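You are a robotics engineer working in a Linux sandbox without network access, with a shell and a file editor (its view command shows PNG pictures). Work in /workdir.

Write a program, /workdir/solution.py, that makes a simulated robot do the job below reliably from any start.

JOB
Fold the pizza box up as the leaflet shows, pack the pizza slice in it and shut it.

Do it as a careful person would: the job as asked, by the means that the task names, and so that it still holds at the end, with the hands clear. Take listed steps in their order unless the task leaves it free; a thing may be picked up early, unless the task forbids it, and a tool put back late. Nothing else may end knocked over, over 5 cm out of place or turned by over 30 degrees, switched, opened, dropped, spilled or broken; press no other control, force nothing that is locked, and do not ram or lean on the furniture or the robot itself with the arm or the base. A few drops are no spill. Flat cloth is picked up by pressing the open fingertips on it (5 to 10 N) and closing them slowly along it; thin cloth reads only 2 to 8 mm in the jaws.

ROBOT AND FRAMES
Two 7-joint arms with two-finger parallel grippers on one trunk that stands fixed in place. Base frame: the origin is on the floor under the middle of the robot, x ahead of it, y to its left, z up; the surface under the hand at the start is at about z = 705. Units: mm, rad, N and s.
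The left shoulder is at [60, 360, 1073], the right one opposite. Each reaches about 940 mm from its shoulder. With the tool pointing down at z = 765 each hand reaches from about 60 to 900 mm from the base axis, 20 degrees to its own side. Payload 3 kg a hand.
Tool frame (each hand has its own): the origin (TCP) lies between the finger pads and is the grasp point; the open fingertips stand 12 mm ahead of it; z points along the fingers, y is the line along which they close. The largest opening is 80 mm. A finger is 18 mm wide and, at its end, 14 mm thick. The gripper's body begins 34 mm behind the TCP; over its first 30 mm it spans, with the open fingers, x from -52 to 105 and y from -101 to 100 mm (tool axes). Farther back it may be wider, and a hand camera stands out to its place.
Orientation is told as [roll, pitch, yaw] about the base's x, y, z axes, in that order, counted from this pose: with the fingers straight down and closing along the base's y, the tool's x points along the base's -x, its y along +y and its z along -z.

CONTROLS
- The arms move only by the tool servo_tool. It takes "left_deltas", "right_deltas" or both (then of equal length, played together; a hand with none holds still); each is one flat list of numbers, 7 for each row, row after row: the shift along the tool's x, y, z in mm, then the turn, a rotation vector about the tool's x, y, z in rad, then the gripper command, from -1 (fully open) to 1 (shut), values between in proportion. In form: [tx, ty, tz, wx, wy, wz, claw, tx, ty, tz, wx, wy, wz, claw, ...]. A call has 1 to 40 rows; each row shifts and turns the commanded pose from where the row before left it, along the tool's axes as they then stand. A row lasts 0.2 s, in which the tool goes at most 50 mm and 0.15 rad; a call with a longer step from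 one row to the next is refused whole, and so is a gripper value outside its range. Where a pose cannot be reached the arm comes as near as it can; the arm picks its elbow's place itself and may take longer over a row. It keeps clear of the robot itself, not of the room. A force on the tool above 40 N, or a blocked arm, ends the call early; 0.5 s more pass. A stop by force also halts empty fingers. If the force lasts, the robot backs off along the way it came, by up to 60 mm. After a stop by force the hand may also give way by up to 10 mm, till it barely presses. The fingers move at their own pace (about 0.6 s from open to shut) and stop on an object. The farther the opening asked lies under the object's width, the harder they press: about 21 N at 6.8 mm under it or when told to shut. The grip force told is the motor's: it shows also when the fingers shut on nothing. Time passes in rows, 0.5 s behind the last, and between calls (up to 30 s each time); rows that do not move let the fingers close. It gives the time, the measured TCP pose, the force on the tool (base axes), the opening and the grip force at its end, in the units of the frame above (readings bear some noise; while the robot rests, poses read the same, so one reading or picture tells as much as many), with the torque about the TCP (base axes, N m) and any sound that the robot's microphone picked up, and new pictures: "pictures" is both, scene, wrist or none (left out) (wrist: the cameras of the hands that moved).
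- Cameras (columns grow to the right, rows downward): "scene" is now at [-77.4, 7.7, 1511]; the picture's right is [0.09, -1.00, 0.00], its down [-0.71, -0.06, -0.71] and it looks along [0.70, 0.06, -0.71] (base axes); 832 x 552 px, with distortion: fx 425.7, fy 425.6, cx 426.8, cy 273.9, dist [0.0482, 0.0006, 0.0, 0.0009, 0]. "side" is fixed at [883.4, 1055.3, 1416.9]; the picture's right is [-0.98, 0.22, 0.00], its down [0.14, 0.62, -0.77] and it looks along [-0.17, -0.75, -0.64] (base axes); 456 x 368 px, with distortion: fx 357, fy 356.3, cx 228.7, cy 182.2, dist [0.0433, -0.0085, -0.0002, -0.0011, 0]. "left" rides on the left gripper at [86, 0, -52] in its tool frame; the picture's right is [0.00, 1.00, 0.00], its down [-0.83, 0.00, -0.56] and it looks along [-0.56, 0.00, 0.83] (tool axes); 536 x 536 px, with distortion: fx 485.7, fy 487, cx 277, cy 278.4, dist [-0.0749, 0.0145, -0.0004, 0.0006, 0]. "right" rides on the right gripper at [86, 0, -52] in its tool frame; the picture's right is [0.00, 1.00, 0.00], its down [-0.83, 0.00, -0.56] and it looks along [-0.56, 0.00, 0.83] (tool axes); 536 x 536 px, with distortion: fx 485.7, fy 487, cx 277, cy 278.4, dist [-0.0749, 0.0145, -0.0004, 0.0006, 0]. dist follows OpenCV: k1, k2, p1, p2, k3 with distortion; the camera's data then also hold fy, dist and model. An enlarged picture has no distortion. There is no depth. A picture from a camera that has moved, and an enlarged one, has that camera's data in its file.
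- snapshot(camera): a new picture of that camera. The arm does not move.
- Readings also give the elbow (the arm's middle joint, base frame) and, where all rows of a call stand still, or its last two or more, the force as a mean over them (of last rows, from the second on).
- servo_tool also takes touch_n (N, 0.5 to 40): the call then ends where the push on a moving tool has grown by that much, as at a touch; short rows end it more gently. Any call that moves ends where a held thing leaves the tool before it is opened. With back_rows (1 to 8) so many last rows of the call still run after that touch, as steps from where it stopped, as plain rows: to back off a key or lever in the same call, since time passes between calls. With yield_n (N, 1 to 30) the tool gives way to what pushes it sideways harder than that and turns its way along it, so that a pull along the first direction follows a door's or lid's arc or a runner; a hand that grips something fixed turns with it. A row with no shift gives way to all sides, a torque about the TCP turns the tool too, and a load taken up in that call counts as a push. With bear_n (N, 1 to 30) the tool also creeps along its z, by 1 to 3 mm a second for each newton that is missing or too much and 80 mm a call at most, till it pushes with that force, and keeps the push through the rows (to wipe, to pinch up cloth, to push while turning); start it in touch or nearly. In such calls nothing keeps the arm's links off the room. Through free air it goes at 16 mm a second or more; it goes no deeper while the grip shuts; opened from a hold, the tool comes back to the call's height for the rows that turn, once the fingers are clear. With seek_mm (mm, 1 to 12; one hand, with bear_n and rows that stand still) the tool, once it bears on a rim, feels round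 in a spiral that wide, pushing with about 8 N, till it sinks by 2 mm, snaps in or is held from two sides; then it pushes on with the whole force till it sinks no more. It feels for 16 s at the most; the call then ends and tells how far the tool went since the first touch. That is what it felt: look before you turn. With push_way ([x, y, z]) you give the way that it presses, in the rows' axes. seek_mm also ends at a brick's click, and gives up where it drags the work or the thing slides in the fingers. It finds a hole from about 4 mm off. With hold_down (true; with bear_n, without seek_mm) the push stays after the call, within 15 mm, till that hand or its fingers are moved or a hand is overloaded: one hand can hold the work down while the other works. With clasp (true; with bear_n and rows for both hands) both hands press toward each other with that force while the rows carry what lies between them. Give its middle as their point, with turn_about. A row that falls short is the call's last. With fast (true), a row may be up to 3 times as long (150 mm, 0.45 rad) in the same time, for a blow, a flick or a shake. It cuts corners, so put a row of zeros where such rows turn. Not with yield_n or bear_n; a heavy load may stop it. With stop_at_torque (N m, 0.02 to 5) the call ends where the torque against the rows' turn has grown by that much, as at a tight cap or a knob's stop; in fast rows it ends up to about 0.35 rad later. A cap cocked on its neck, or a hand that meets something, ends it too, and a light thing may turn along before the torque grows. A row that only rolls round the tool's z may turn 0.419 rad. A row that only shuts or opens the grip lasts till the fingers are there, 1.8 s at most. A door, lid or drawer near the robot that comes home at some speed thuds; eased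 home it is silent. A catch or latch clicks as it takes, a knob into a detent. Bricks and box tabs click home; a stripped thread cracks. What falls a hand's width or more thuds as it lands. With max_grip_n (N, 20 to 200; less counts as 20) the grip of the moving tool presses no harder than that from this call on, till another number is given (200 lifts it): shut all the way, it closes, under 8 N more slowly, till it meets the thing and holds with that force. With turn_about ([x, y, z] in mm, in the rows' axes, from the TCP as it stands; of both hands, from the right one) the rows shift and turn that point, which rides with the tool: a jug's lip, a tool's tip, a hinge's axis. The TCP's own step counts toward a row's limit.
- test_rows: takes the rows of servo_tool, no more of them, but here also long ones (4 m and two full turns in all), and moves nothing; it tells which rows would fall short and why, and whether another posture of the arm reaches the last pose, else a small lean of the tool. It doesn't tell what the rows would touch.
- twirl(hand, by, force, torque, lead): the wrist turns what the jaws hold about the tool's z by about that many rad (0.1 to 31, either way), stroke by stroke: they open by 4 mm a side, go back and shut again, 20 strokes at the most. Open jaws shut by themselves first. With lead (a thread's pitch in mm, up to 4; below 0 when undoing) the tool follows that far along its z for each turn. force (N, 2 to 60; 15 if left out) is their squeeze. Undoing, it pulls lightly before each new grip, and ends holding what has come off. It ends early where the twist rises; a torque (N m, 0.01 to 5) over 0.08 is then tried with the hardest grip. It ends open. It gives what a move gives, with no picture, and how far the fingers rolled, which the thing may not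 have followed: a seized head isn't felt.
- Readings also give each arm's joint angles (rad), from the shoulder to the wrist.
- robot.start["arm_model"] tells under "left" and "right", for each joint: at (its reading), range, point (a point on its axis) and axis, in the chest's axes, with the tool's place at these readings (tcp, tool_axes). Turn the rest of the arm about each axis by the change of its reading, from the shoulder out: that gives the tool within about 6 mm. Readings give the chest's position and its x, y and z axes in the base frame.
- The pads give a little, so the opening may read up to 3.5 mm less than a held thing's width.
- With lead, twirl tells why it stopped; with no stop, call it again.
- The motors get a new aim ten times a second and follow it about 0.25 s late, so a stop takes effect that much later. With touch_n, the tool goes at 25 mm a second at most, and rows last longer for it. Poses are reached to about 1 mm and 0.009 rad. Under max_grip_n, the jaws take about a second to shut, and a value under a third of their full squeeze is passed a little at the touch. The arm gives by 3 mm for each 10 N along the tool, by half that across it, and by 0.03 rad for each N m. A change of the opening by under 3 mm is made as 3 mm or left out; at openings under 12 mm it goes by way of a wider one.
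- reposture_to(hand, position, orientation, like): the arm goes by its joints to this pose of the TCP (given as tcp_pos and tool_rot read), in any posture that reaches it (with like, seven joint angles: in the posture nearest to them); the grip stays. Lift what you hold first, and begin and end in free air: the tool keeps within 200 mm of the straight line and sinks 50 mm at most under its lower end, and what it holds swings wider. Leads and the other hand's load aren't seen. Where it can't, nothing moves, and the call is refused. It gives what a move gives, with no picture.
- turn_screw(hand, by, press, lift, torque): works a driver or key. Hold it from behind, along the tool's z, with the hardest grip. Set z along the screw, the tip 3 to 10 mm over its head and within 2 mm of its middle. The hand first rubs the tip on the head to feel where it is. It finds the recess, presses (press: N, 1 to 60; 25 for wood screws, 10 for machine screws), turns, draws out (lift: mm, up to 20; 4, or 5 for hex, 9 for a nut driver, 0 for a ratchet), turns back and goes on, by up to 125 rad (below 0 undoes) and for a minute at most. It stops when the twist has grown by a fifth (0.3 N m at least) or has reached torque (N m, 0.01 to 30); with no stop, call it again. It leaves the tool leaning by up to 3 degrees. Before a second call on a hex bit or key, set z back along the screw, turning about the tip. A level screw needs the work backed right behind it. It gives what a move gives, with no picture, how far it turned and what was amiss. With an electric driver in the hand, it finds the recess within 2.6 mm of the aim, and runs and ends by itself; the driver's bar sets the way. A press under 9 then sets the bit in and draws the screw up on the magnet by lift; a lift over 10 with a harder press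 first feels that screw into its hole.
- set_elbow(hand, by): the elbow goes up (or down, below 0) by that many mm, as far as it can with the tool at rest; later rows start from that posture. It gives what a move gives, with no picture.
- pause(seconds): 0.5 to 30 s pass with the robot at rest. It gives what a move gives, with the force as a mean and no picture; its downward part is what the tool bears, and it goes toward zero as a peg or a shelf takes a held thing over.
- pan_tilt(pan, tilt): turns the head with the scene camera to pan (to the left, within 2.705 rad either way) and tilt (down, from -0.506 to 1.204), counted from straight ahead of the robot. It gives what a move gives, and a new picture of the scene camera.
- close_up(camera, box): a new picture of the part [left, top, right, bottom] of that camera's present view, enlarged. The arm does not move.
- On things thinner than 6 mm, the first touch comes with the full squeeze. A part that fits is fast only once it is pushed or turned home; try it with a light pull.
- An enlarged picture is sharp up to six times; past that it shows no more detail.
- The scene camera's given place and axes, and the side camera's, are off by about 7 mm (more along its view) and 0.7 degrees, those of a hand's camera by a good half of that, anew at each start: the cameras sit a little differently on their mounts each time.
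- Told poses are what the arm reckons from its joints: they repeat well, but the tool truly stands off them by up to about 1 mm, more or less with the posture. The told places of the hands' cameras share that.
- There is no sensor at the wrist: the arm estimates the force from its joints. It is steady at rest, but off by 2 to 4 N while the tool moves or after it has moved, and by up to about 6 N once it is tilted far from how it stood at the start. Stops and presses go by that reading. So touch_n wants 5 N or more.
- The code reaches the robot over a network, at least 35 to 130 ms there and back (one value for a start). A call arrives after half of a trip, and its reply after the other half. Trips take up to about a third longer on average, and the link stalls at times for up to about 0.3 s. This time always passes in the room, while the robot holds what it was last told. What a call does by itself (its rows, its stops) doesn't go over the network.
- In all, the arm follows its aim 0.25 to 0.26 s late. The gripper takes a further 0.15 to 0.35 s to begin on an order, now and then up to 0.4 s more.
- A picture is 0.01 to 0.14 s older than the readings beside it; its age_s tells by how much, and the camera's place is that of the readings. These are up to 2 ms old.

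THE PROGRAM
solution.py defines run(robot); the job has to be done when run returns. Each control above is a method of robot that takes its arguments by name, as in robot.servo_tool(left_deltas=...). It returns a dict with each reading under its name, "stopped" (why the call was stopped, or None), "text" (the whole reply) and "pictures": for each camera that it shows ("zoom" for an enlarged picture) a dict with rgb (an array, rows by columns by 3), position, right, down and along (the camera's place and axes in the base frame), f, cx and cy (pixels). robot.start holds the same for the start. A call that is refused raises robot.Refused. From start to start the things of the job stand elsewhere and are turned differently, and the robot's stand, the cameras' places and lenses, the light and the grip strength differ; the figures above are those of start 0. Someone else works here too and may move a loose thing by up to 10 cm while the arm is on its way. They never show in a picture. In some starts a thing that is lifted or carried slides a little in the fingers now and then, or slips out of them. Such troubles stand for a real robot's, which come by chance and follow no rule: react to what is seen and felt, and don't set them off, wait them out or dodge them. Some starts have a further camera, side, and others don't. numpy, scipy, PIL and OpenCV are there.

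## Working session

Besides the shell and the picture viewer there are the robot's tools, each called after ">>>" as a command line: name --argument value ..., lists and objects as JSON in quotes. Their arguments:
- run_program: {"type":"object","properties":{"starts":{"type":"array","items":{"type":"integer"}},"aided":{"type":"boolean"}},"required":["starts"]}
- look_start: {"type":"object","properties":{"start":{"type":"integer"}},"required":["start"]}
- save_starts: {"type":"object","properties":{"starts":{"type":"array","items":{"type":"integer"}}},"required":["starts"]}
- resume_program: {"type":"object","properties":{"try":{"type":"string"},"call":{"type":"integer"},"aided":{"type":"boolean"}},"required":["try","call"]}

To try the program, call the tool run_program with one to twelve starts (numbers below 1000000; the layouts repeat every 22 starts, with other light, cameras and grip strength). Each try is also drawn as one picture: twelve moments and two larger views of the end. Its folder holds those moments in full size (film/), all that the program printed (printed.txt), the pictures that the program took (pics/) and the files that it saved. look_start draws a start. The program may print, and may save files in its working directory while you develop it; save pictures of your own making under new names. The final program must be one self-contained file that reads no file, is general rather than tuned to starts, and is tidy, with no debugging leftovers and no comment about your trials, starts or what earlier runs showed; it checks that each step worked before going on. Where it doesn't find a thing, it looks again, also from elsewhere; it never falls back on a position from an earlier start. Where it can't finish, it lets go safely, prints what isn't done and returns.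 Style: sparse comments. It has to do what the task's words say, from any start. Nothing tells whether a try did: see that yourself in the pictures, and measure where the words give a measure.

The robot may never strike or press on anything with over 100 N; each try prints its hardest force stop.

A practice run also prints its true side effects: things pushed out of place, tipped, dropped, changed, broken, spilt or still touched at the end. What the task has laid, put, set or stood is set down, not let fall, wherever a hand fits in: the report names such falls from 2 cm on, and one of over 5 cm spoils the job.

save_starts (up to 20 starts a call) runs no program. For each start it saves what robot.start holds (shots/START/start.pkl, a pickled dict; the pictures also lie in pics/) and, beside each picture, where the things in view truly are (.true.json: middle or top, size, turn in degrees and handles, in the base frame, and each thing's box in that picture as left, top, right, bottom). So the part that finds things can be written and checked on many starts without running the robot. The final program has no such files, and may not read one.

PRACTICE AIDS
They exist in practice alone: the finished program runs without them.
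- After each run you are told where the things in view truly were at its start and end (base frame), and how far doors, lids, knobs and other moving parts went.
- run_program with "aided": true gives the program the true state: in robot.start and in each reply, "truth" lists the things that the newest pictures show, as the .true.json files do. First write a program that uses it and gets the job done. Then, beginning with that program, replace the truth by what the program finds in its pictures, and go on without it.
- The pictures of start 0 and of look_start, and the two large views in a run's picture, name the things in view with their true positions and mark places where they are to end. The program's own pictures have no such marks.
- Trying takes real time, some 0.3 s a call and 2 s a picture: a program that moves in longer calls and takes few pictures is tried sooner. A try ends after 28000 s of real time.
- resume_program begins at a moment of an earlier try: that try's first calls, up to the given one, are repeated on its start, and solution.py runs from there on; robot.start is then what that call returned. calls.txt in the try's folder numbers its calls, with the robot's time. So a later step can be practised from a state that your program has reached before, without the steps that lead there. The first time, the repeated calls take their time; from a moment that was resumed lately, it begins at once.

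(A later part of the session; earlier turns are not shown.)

```bash
cd /workdir; cat -n src/d_job.py | sed -n 1,300p
```

```text
     1	
     2	
     3	# ---------------------------------------------------------------- the job
     4	
     5	MIDDLE = vec(650, 150, 0)
     6	
     7	# name: point on the crease, way to the free edge, length, the tool's axes for prying and for pushing
     8	EDGES = {
     9	    'near': (vec(-76.5, -35, 0), -U, 59.3, ori(-90, 5, 2), ori(-90, 0, 2)),
    10	    'far': (vec(76.5, -35, 0), U, 59.3, ori(-90, -5, 2), ori(-90, 0, 2)),
    11	    'top': (vec(0, -136.5, 0), -V, 61, ori(0, 0, 5), ori(0)),
    12	    'near_wing': (vec(-72, 234, 0), -U, 50.5, ori(-90, 5, 5), ori(-90, 0, 5)),
    13	    'far_wing': (vec(72, 234, 0), U, 50.5, ori(-90, -5, 5), ori(-90, 0, 5)),
    14	    'flap': (vec(0, 271, 0), V, 49.5, ori(0, 0, -5), ori(-90, 0, 10))}
    15	
    16	# hand, point on the card, the tool's axes, opening
    17	ON_INNER = 'right', vec(0, -168, 3), ori(90, 0, -15), OPEN
    18	ON_INNER_END = 'right', vec(0, -182, 3), ori(90, 0, -18), OPEN
    19	ON_LID = 'left', vec(0, 160, 3), ori(-90, 0, 24), OPEN
    20	OVER_TRAY = 'right', vec(0, 152, 3), ori(90, 0, -25), 44
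    21	ON_WALL = 'right', vec(86, -66, 62), ori(90, 0, -28), OPEN
    22	
    23	# hand, the v looked at, the tool's yaw and lean
    24	FROM_BEHIND = 'left', 90, -90, 0
    25	FROM_FRONT = 'right', -60, 90, 0
    26	AT_LID = 'left', 240, -90, 0
    27	AT_FLAP = 'left', 245, 0, 12
    28	AT_BACK = 'left', 150, 0, 12
    29	AT_TRAY = 'right', 0, 0, 14
    30	AT_INNER = 'right', -95, 0, 12
    31	HAND_BODY = vec(*[(x, y, z) for x in (-40, 40) for y in (-105, 105) for z in (-30, -260)])
    32	BACK_CREASE = vec(0, 74.1, 1.5)
    33	SLICE_WIDTH = 35.3
    34	
    35	
    36	def roomiest(yaws, spare):
    37	    """The pose of the box that leaves the most to spare; spare(spot) lists the margins in mm."""
    38	    x, y, yaw = np.meshgrid(np.arange(450, 780, 5.0), np.arange(-100, 350, 5.0), yaws)
    39	
    40	    def spot(u, v):
    41	        return x + 1j * y + (u + 1j * v) * np.exp(1j * np.radians(yaw))
    42	
    43	    best = (np.exp(-np.array(spare(spot)) / 12).sum(0) + 0.003 * np.abs(yaw)).argmin()
    44	    return vec(x.flat[best], y.flat[best], yaw.flat[best])
    45	
    46	
    47	def tray_place(plate, edge):
    48	    """Where both hands reach the sides and ears, clear of the plate."""
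    49	    left, right, plate = (complex(*p) for p in (SHOULDER['left'], SHOULDER['right'], plate))
    50	    return roomiest(np.arange(-15, 11, 2.5), lambda spot: [
    51	        780 - abs(spot(47, -38) - right), 780 - abs(spot(146, -35) - left), abs(spot(-150, -35) - left) - 320,
    52	        *[abs(spot(*p) - plate) - 95 for p in ((-72, -200), (72, -200), (0, -240))],
    53	        abs(spot(0, -290) - plate) - 75, spot(0, 0).imag - 125, 825 - abs(spot(0, 63) - right),
    54	        *[spot(-62, v).real - edge for v in (-182, 160)]])
    55	
    56	
    57	def lid_place(plate, edge):
    58	    """Where the right hand can hold the lid down while the left one reaches its wings."""
    59	    left, right, plate = (complex(*p) for p in (SHOULDER['left'], SHOULDER['right'], plate))
    60	    return roomiest([5], lambda spot: [
    61	        820 - abs(spot(-13, 152) - right), 780 - abs(spot(86, -66) - right), abs(spot(-130, 234) - left) - 330,
    62	        *[abs(spot(u, -76) - plate) - 115 for u in (-77, 0, 77)], spot(0, 0).imag - max(plate.imag + 100, 30),
    63	        *[spot(*p).real - edge for p in ((-80, -74), (-80, 74), (-60, 234))], edge + 210 - spot(0, 0).real])
    64	
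    65	
    66	class Job(Rig):
    67	
    68	    def __init__(self, robot):
    69	        super().__init__(robot)
    70	        self.mounts = {hand: np.zeros(6) for hand in HANDS}
    71	        self.folds = dict.fromkeys(PANELS, 0.0)
    72	        self.plate = self.edge = self.holding = self.last_look = None
    73	
    74	    def steps(self):
    75	        return [('finding the blank, the plate and the table edge', self.survey),
    76	                ('sliding the blank to where both hands reach', self.place_blank),
    77	                ('the near side', lambda: self.fold_side('near')),
    78	                ('the far side', lambda: self.fold_side('far')),
    79	                ('the far back ear', lambda: self.fold_ear('far_back', ON_INNER_END, -90, 148)),
    80	                ('the near back ear', lambda: self.fold_ear('near_back', ON_INNER_END, -90, 148)),
    81	                ('the near front ear', lambda: self.fold_ear('near_front', ON_LID, 90, 145)),
    82	                ('the far front ear', lambda: self.fold_ear('far_front', ON_LID, 90, 145)),
    83	                ('the front wall', self.raise_front),
    84	                ('the inner wall', self.roll_inner),
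    85	                ('moving the tray to where both hands reach', self.place_tray),
    86	                ('the near wing', lambda: self.fold_wing('near_wing')),
    87	                ('the far wing', lambda: self.fold_wing('far_wing')),
    88	                ('the flap', self.fold_flap),
    89	                ('the back wall', self.raise_back),
    90	                ('packing the slice', self.pack),
    91	                ('shutting the lid', self.shut)]
    92	
    93	    # ------------------------------------------------------------ looking
    94	
    95	    def view(self, hand):
    96	        view = View(self.robot.snapshot(camera=hand)['pictures'][hand], hand, self.mounts[hand])
    97	        if self.holding and self.holding[0] != hand:
    98	            other = self.measured(self.holding[0])
    99	            view.hide(other.place + HAND_BODY @ other.axes.T)
   100	        return view
   101	
   102	    def vantage(self, v, yaw, lean, distance=400, pose=None):
   103	        R = turn(0, 0, yaw) @ ori(0, lean)
   104	        return self.at(v * V, R, LENS + distance * GAZE, pose, gap=OPEN)
   105	
   106	    def look(self, hand, *where, **how):
   107	        clear = 240 if hand == 'left' and self.folds['back'] else 150
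   108	        self.swing(hand, self.vantage(*where, **how), clear)
   109	        return self.view(hand)
   110	
   111	    def locate(self, view, unsure=(), span=130):
   112	        """Follow the box from where it was; where that fits badly, search round about."""
   113	        only = sorted(set(PANELS) - family([*unsure, 'back'] if 0 < self.folds['back'] < 80 else unsure))
   114	        pose, quality = fit([view], self.pose, self.folds, only, near=True)
   115	        if quality < 0.85:
   116	            found = search(view, self.pose, self.folds, only, *((24, 5) if self.holding else (span, 35)))
   117	            if found[1] > max(quality + 0.1, 0.55):
   118	                pose, quality = found
   119	        if quality > 0.35:
   120	            self.pose = pose
   121	        return quality > 0.35 or bool(self.holding)
   122	
   123	    def see(self, lookout, **limits):
   124	        """Find the box anew, and the angle of each named panel, up to its limit."""
   125	        self.last_look = lookout, limits
   126	        hand, v, yaw, lean = lookout
   127	        for aside, distance in ((0, 400), (20, 480), (-20, 480)):
   128	            view = self.look(hand, v, yaw + aside, lean, distance)
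   129	            if self.locate(view, [name for name in limits if self.folds[name] > 45]):
   130	                break
   131	        else:
   132	            raise Trouble('the box is not to be seen')
   133	        for name, limit in limits.items():
   134	            self.folds[name] = read_angle(view, self.pose, self.folds, name, np.arange(limit, -1, -2.0))
   135	        return view
   136	
   137	    def survey(self):
   138	        self.pose = MIDDLE
   139	        if not self.locate(self.view('left'), span=170):
   140	            self.see(FROM_BEHIND)
   141	        self.plate = self.edge = None
   142	        for x, y in ((540, -170), (470, -150), (640, -230), (620, -90)):
   143	            view = self.look('right', 0, 0, 19, 420, pose=(x, y, 0))
   144	            piece = find_slice(view, PLATE_FLOOR)
   145	            if self.plate is None and piece is not None:
   146	                self.plate = find_plate(view, piece)
   147	            if self.plate is not None:
   148	                self.edge = find_table_edge(view, self.plate)
   149	            if self.edge:
   150	                return
   151	        raise Trouble('the plate or the edge of the table is not to be seen')
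   152	
   153	    def calibrate(self):
   154	        """Work out how the cameras sit on the hands, from views of the blank from three sides."""
   155	        views = [self.look(*lookout) for lookout in (
   156	            ('left', 170, 60, 0), ('left', 130, -15, 12), FROM_BEHIND,
   157	            ('right', -110, -45, 12), ('right', -70, 15, 12), FROM_FRONT)]
   158	        mounts = dict(self.mounts)
   159	        pose, quality = fit(views, self.pose, self.folds, PANELS, mounts)
   160	        if quality < 0.5:
   161	            raise Trouble('the views of the blank do not agree')
   162	        self.pose, self.mounts = pose, mounts
   163	
   164	    # ------------------------------------------------------------ holding and shifting
   165	
   166	    def hold(self, spot, force):
   167	        """One hand keeps the card down; the hand that did so before stays till it is needed."""
   168	        hand, point, R, gap = spot
   169	        if self.holding is not spot:
   170	            self.press(hand, point, R, force, gap)
   171	        elif abs(self.force(hand)[2] - force) > 7:
   172	            self.bear_down(hand, force, True)
   173	        self.holding = spot
   174	
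   175	    def slide(self, goal):
   176	        spots = {'left': (vec(0, 215, 3), ori(-90)), 'right': (vec(-45, -100, 3), ori(0, -15))}
   177	        for hand, (point, R) in spots.items():
   178	            self.press(hand, point, R, 8, gap=0, stay=False)
   179	        change = 1.08 * (goal - self.pose)  # the fingertips slip a little on the card
   180	        count = int(max(np.hypot(*change[:2]) + 4 * abs(change[2]), 12) // 12)
   181	        poses = [self.pose + change * i / count for i in range(1, count + 1)]
   182	        ways = {hand: [self.at(vec(*point[:2], self.tip(hand)[2]), R, pose=pose) for pose in poses]
   183	                for hand, (point, R) in spots.items()}
   184	        self.pose = goal
   185	        self.play(ways, bear_n=8)
   186	        self.swing('right', self.vantage(*FROM_FRONT[1:]))
   187	
   188	    def place_blank(self):
   189	        goal = tray_place(self.plate, self.edge)
   190	        for _ in range(4):
   191	            self.see(FROM_BEHIND)
   192	            if np.hypot(*(goal - self.pose)[:2]) < 12 and abs(goal[2] - self.pose[2]) < 3:
   193	                return self.calibrate()
   194	            self.slide(goal)
   195	        raise Trouble('the blank does not follow the hands')
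   196	
   197	    def place_tray(self):
   198	        self.holding = None
   199	        self.see(FROM_BEHIND)
   200	        goal = lid_place(self.plate, self.edge)
   201	        wall = vec(0, -70.6, 26)
   202	        self.pinch('right', self.at(wall, ori(0)), 30, (7, 11))
   203	        self.pose = goal
   204	        self.move('right', self.at(wall + 0.5 * Z, ori(0), step=12), self.at(wall, ori(0)))
   205	        self.let_go('right', 24, 70)
   206	        self.see(AT_LID)
   207	        if np.hypot(*(goal - self.pose)[:2]) > 15 or abs(goal[2] - self.pose[2]) > 6:
   208	            raise Trouble('the tray did not follow the hand')
   209	
   210	    # ------------------------------------------------------------ folding
   211	
   212	    def pry(self, hand, name, to=75):
   213	        """Raise a flat panel by the friction of the shut fingers on its edge."""
   214	        crease, way, length, R, _ = EDGES[name]
   215	        face = vec(0, -14 * np.sign(R[:, 1] @ way), 12)
   216	
   217	        def at(r, z, step=40):
   218	            return self.at(crease + r * way + z * Z, R, face, gap=0, step=step)
   219	
   220	        self.swing(hand, at(length + 10, 80), 100)
   221	        self.move(hand, at(length + 7, 10, 25), at(length + 6, -3, 2))
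   222	        z = floor = self.tip(hand, face)[2]
   223	        self.move(hand, at(length + 6, z, 1.5), at(length + 3, z, 1.5))
   224	        idle = self.force(hand) @ way
   225	        for r in length - np.arange(0, 20, 1.5):
   226	            z -= max(0, self.tip(hand, face)[2] - floor - 0.3)
   227	            self.move(hand, at(r, z, 1.5))
   228	            if self.force(hand) @ way - idle > 9:
   229	                break
   230	        arm = length - 3
   231	        self.move(hand, *[at(r - arm * (1 - cos(t)), z + arm * sin(t), 1.5 if t <= 10 else 2.5)
   232	                          for t in range(5, to + 1, 5)])
   233	        self.move(hand, *[at((length + 4) * cos(t), (length + 4) * sin(t), 10)
   234	                          for t in np.linspace(to - 10, 30, 4)], at(length + 15, 32))
   235	        self.folds[name] = 0.45 * to
   236	
   237	    def push(self, hand, name, to, seconds, force=0):
   238	        """Bend a raised panel well past upright and keep it there; card springs back by two fifths."""
   239	        crease, way, length, _, R = EDGES[name]
   240	        start = min(self.folds[name], 34)
   241	        depth = min(length / 4, length * sin(start) - 8)
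   242	        side = -np.round(R.T @ way)
   243	
   244	        def at(r, t, out=0, step=40):
   245	            touch = side * (14 + depth / 3 if side[1] else 9.5) + TIP - depth * Z
   246	            if t > 108:
   247	                touch, r = side * (14 if side[1] else 6) + TIP, r - 0.9 * depth
   248	            radial, normal = way * cos(t) + Z * sin(t), Z * cos(t) - way * sin(t)
   249	            return self.at(crease + r * radial + 1.5 * (Z - normal) + out * way, R, touch, gap=0, step=step)
   250	
   251	        self.swing(hand, at(length, start + 15, 30), 90)
   252	        self.move(hand, at(length, start + 15, 30, 15), at(length, start, 12, 10))
   253	        self.move(hand, *[at(length - 1, t, step=5) for t in np.linspace(start, to, 16)])
   254	        if force:
   255	            self.bear(hand, force, 15)
   256	            if not 13 < self.tip(hand)[2] < 34:
   257	                self.folds[name] = 60
   258	                raise Trouble('the fingers did not bear on the panel')
   259	        self.pause(seconds)
   260	        self.folds[name] = rest = 0.6 * (to + 0.4 * force)
   261	        self.move(hand, *[at(length, t, step=8) for t in np.linspace(to, rest - 15, 7)],
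   262	                  at(length, rest - 15, 20))
   263	
   264	    def stand_up(self, name, lookout, *pushing):
   265	        """Pry a panel off the table if it still lies there, then push it over."""
   266	        if self.folds[name] < 16:
   267	            self.pry(lookout[0], name)
   268	            self.expect(name, lookout, 16)
   269	        self.push(lookout[0], name, *pushing)
   270	
   271	    def expect(self, name, lookout, least):
   272	        self.see(lookout, **{name: self.folds[name]})
   273	        if self.folds[name] < least:
   274	            raise Trouble(f'the panel has stayed at {self.folds[name]:.0f} degrees')
   275	
   276	    def fold_side(self, name):
   277	        self.hold(ON_INNER, 25)
   278	        self.stand_up(name, FROM_BEHIND, 138, 6, 24)
   279	        self.folds.update({name + '_front': -11, name + '_back': -11})  # bent out by the floor
   280	        self.see(FROM_BEHIND)
   281	
   282	    def fold_ear(self, name, held_at, yaw, to):
   283	        self.hold(held_at, 12)
   284	        hand = 'left' if held_at[0] == 'right' else 'right'
   285	        side, hinge = PANELS[name][:2]
   286	        grip = vec(*np.sign(hinge) * (127.5, 114.7), 1.5)
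   287	        held = placed(name, {side: 90})[0].T @ ori(yaw)
   288	
   289	        def at(angle, upright=89):
   290	            R, t = placed(name, {side: upright, name: angle})
   291	            return self.at(R @ grip + t, R @ held, TCP)
   292	
   293	        start, rest = self.folds[name], 0.6 * to
   294	        self.pinch(hand, at(start, self.folds[side]), 40)
   295	        self.move(hand, at(start), *map(at, np.linspace(start, to, 20)))
   296	        self.pause(8)
   297	        self.folds[name] = rest
   298	        self.move(hand, *map(at, np.linspace(to, rest, 8)), at(rest, self.folds[side]))
   299	        self.let_go(hand, 24)
   300	
```

```bash
cd /workdir; cat -n src/d_job.py | sed -n 300,570p
```

```text
   300	
   301	    def raise_front(self):
   302	        """Stand the inner wall up, then pull the front wall up by it."""
   303	        self.hold(ON_LID, 22)
   304	        if not self.folds['top']:
   305	            self.see(AT_INNER)
   306	        self.stand_up('top', AT_INNER, 140, 8)
   307	        self.see(AT_INNER)
   308	        held = placed('inner', {'top': 90})[0].T @ ori(0)
   309	
   310	        def at(front, slope, step=40):
   311	            R, t = placed('inner', {'front': front, 'top': (slope - front) / 2, 'inner': (slope - front) / 2})
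   312	            return self.at(R @ vec(0, -190, 1.5) + t, R @ held, TCP, step=step)
   313	
   314	        self.pinch('right', at(0, 80), 60)
   315	        self.move('right', *[at(93 * s, 78 + 34 * s, 5) for s in np.linspace(0, 1, 13)])
   316	        self.pause(8)
   317	        self.folds.update(front=50, top=29, inner=29)
   318	        self.move('right', *[at(front, 112) for front in np.linspace(93, 55, 5)])
   319	        self.let_go('right', 40, 40)
   320	
   321	    def roll_inner(self):
   322	        """One finger backs the front wall while the other rolls the inner wall down into the slots."""
   323	        self.hold(ON_LID, 22)
   324	
   325	        def at(v, z, lean, gap, step=40):
   326	            return self.at(vec(0, v, z), ori(0, 0, -lean), vec(0, -gap / 2, 12), gap=gap, step=step)
   327	
   328	        self.swing('right', at(-180, 110, 40, 45), 130)
   329	        self.move('right', at(-165, 58, 40, 45, 20), max_grip_n=200)
   330	        for v, z, lean in ((-122, 41, 42), (-98, 43, 46), (-77, 45, 46), (-76.5, 52, 20), (-76.5, 55, 0)):
   331	            self.move('right', at(v, z, lean, 45, 5), may_slip=True)
   332	        for force in (10, 15):
   333	            self.bear('right', force, may_slip=True)
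   334	        self.move('right', self.aim['right'].but(up=9), may_slip=True)
   335	        self.sync('right')
   336	        self.move('right', *[at(-76, 22, 0, gap) for gap in range(42, 17, -3)],
   337	                  *[at(-76, 22, 0, 20).but(gap=0)] * 4, may_slip=True)
   338	        for _ in range(7):  # rocking walks the tabs over the floor
   339	            gap = self.gap('right')
   340	            if gap < 10.5:
   341	                break
   342	            self.move('right', *[at(-76, 22, lean, max(gap - 2 - i / 3, 9.4)).but(gap=0) for i, lean in
   343	                                 enumerate((2, 4, 6, 8, 10, 12, 12, 12, 9, 6, 3, 0, 0, 0))], may_slip=True)
   344	        else:
   345	            raise Trouble('the inner wall does not go home')
   346	        self.move('right', *[at(-77, 22, 0, 13)] * 5, may_slip=True)
   347	        self.bear('right', 22, may_slip=True)
   348	        self.move('right', self.aim['right'].but(up=12, gap=24, step=4), may_slip=True)
   349	        self.swing('right', self.at(vec(0, -90, 120), ori(0), gap=30), 110)
   350	        if not self.clicks:
   351	            raise Trouble('the tabs did not click')
   352	        self.folds.update(near=89, far=89, near_front=90, far_front=90, front=90, top=90, inner=90)
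   353	
   354	    def fold_wing(self, name):
   355	        self.hold(OVER_TRAY, 24)
   356	        self.stand_up(name, AT_LID, 160, 8)
   357	        self.expect(name, AT_LID, 80)
   358	
   359	    def fold_flap(self):
   360	        """The flap stays short of square: it is what wedges the lid shut."""
   361	        self.hold(OVER_TRAY, 24)
   362	        self.stand_up('flap', AT_FLAP, 115, 6)
   363	        self.expect('flap', AT_FLAP, 54)
   364	
   365	    def lid_slope(self):
   366	        R, t = placed('lid', self.folds)
   367	        _, v, z = R @ vec(0, 271, 1.5) + t - BACK_CREASE
   368	        return np.degrees(np.arctan2(z, v))
   369	
   370	    def behind_lid(self, u, slope, out, R, tool, step):
   371	        """An open hand at the lid's far edge, where that has turned about the back crease."""
   372	        point = BACK_CREASE + u * U + 197 * (V * cos(slope) + Z * sin(slope)) + out * V
   373	        return self.at(point, R, tool, gap=OPEN, step=step)
   374	
   375	    def hoist_lid(self):
   376	        """Lift the lid by a wing, so that it stays high enough for a finger to get under it."""
   377	        wing, start = self.folds['near_wing'], self.folds['back']
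   378	        held = placed('near_wing', {'near_wing': 90})[0].T @ ori(-90, 0, 3)
   379	
   380	        def at(back):
   381	            R, t = placed('near_wing', {'near_wing': wing - back / 8, 'back': back})
   382	            return self.at(R @ vec(-109, 212, 1.5) + t, turn(-back / 3, 0, 0) @ R @ held, TCP, step=8)
   383	
   384	        self.pinch('left', at(start), 30)
   385	        self.move('left', *map(at, np.linspace(start, 60, 13)))
   386	        self.pause(5)
   387	        self.folds.update(back=17, lid=6)
   388	        self.move('left', *map(at, np.linspace(60, 24, 5)))
   389	        self.let_go('left', 30)
   390	
   391	    def raise_back(self):
   392	        self.swivel.update(left=20, right=50)
   393	        self.swing('left', self.vantage(*AT_LID[1:]), 240)
   394	        self.hold(ON_WALL, 18)
   395	        if self.folds['back'] < 10:
   396	            self.hoist_lid()
   397	            self.expect('back', AT_BACK, 10)
   398	
   399	        def at(slope, out=0, step=8):
   400	            R = ori(-90, 0, np.interp(slope, (20, 85), (30, 20)))
   401	            return self.behind_lid(86, slope, out, R, vec(-11, 0, 0), step)
   402	
   403	        start = max(self.lid_slope() - 10, 10)
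   404	        self.swing('left', at(start, 50), 240)
   405	        self.move('left', at(start, 50, 25), at(start, 12, 12), *map(at, np.linspace(start, 91, 13)))
   406	        self.pause(6)
   407	        self.folds.update(back=36, lid=8)
   408	        self.move('left', *[at(slope, step=15) for slope in np.linspace(91, 38, 5)], at(36, 40, 40))
   409	        self.expect('back', AT_BACK, 24)
   410	
   411	    # ------------------------------------------------------------ packing and shutting
   412	
   413	    def packed(self):
   414	        piece = find_slice(self.see(AT_TRAY), 3)
   415	        if piece is None:
   416	            return False
   417	        B, o = frame(self.pose)
   418	        corners = (on_table(piece, vec((-51, 0, 0), (51, 25, 0), (51, -25, 0))) - o) @ B
   419	        return bool((np.abs(corners[:, :2]) < 74).all())
   420	
   421	    def slice_floor(self, piece):
   422	        return PLATE_FLOOR if np.linalg.norm(piece[:2] - self.plate) < 60 else 0
   423	
   424	    def seek_slice(self):
   425	        for dx, dy, distance in ((0, 0, 340), (-60, 0, 460), (-60, -110, 440), (-60, 110, 440)):
   426	            view = self.look('right', 0, 0, 12, distance, pose=(*self.plate + (dx, dy), 0))
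   427	            piece = find_slice(view, PLATE_FLOOR)
   428	            if piece is not None:
   429	                plate = find_plate(view, piece)
   430	                self.plate = self.plate if plate is None else plate
   431	                return piece
   432	        raise Trouble('the slice is not to be seen')
   433	
   434	    def take_slice(self):
   435	        """Close softly on the slice, once it has been seen to lie still under the hand."""
   436	        piece = self.seek_slice()
   437	        for _ in range(4):
   438	            floor, facing = self.slice_floor(piece), 0 if cos(piece[2]) > -0.2 else 180
   439	            grip = self.at(vec(8, 0, floor + 30), ori(facing), TCP, piece, gap=SLICE_WIDTH + 16)
   440	            self.swing('right', grip.but(up=70), 100)
   441	            seen = find_slice(self.view('right'), floor)
   442	            if seen is not None and np.hypot(*(seen - piece)[:2]) < 3 and abs(sin(seen[2] - piece[2])) < 0.05:
   443	                break
   444	            piece = self.seek_slice() if seen is None else seen
   445	        else:
   446	            raise Trouble('the slice does not lie still')
   447	        self.move('right', grip.but(step=20), max_grip_n=20)
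   448	        self.move('right', grip.but(gap=SLICE_WIDTH + 7))
   449	        self.move('right', grip.but(gap=SLICE_WIDTH - 4.5))
   450	        if self.now['right_gripper_force'] < 1.2:
   451	            raise Trouble('the jaws closed beside the slice')
   452	        return grip.but(gap=None), facing
   453	
   454	    def set_down(self, place):
   455	        self.move('right', place.but(up=10, step=15), place.but(step=4))
   456	        self.move('right', place.but(gap=SLICE_WIDTH + 11))
   457	        self.move('right', place.but(up=90, step=20))
   458	
   459	    def pack(self):
   460	        self.holding = None
   461	        self.swivel['right'] = 30
   462	        view = self.look(*AT_FLAP)
   463	        if self.packed():
   464	            return
   465	        watched = agreement(view, self.pose, self.folds)
   466	        grip, facing = self.take_slice()
   467	        place = self.at(vec(8 * cos(facing), 3, 33.5), ori(facing), TCP)
   468	        self.move('right', grip.but(up=20, step=7), grip.but(up=72, step=15), place.but(up=74, step=20))
   469	        if agreement(self.view('left'), self.pose, self.folds) < 0.5 * watched:
   470	            self.move('right', grip.but(up=72, step=20))
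   471	            self.set_down(grip)
   472	            raise Trouble('the box has been moved')
   473	        self.set_down(place)
   474	        if not self.packed():
   475	            raise Trouble('the slice is not in the box')
   476	
   477	    def shut(self):
   478	        self.hold(ON_WALL, 18)
   479	
   480	        def behind(slope, out=0, step=8):
   481	            R = ori(0, 0, np.interp(slope, (40, 85), (42, 36)))
   482	            return self.behind_lid(0, slope, out, R, vec(0, -57, 0), step)
   483	
   484	        def on_lid(lid, r):
   485	            (Q, t), R = placed('lid', {'back': 90, 'lid': lid}), ori(0, 0, 37)
   486	            point = Q @ vec(0, 133 + r, -7 * abs(R[:, 1] @ Q[:, 2])) + t
   487	            return self.at(point, R, vec(0, -47, 12), step=4)
   488	
   489	        def astride(lid, step=40):
   490	            """One fingertip behind the back wall, the other on the lid."""
   491	            return self.at(vec(0, 76.3, 48), ori(0, 0, 10 + 0.94 * (90 - lid)), vec(0, 40, 11.5), step=step)
   492	
   493	        def on_flap(lid, flap, r, off=0, step=40):
   494	            (Q, t), R = placed('flap', {'back': 90, 'lid': lid, 'flap': flap}), ori(90, 0, -40)
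   495	            return self.at(Q @ vec(0, 271 + r, -off - 8 * abs(R[:, 0] @ Q[:, 2])) + t, R, gap=0, step=step)
   496	
   497	        start = self.lid_slope() - 13
   498	        self.swing('left', behind(start, 40), 240)
   499	        self.move('left', behind(start, 15, 25), *map(behind, np.linspace(start, 85, 7)))
   500	        self.move('left', *[on_lid(*x) for x in ((0, 110), (15, 90), (30, 79), (43, 79))])
   501	        self.holding = None
   502	        self.move('right', self.at(vec(86, -74, 76), ori(90, 0, -28), step=5),
   503	                  self.at(vec(86, -125, 100), ori(90, 0, -35), step=15),
   504	                  self.at(vec(0, -135, 140), ori(90, 0, -40), gap=0, step=20))
   505	        self.sync('right')
   506	        self.move('left', on_lid(52, 79), astride(61, 4))
   507	        self.move('right', on_flap(61, 52, 35, 10, 15),
   508	                  *[on_flap(61, flap, 35, step=4) for flap in np.linspace(52, 116, 8)])
   509	        for lid, flap, r in ((65, 115, 33), (68, 114, 29), (72, 109, 22), (75, 105, 16)):
   510	            self.play({'left': [astride(lid)] * 2, 'right': [on_flap(lid, flap, r)] * 2})
   511	        self.move('right', on_flap(75, 105, 16, 20, 5), self.at(vec(0, -130, 130), ori(90, 0, -30), step=20))
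   512	        self.move('left', *map(astride, np.linspace(75, 91, 9)))
   513	        self.pause(8)
   514	        self.folds.update(back=88, lid=92, flap=88, near_wing=90, far_wing=90)
   515	        last = self.aim['left']
   516	        away = frame(self.pose)[0] @ V
   517	        self.move('left', Aim(last.place + 4 * away + 15 * Z, last.axes, step=3),
   518	                  Aim(last.place + 10 * away + 120 * Z, last.axes, step=20))
   519	        self.swing('right', self.vantage(*FROM_FRONT[1:]))
   520	        self.pause(3)
   521	        self.expect('lid', FROM_BEHIND, 86)
   522	
   523	    # ------------------------------------------------------------ when a step fails
   524	
   525	    def free_hands(self):
   526	        """Let go of what is pinched and lift both hands clear."""
   527	        self.holding = None
   528	        for hand in HANDS:
   529	            self.sync(hand)
   530	            if self.now[hand + '_gripper_force'] > 1 and self.gap(hand) > 1:
   531	                self.move(hand, self.aim[hand].but(gap=min(self.gap(hand) + 14, OPEN)), may_slip=True)
   532	        self.play({hand: [self.aim[hand].but(up=30, step=8), self.aim[hand].but(up=30).at_least(250)]
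   533	                   for hand in HANDS}, may_slip=True)
   534	        self.strained.update(HANDS)
   535	
   536	    def recover(self):
   537	        self.free_hands()
   538	        if self.last_look:
   539	            for hand, *where in (FROM_FRONT, FROM_BEHIND):
   540	                self.swing(hand, self.vantage(*where))
   541	            lookout, limits = self.last_look
   542	            self.see(lookout, **limits)
   543	
   544	
   545	def attempt(job, step, tries=4):
   546	    for i in range(tries):
   547	        try:
   548	            if i:
   549	                job.recover()
   550	            step()
   551	            return True
   552	        except (Trouble, job.robot.Refused) as trouble:
   553	            print(f'  {trouble}')
   554	    return False
   555	
   556	
   557	def run(robot):
   558	    job = Job(robot)
   559	    steps = job.steps()
   560	    for i, (name, step) in enumerate(steps):
   561	        if not attempt(job, step):
   562	            try:
   563	                job.free_hands()
   564	            except (Trouble, robot.Refused) as trouble:
   565	                print(f'  {trouble}')
   566	            print('Not done:', '; '.join(name for name, _ in steps[i:]))
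   567	            return
   568	    print('The box is folded, packed and shut.')
```

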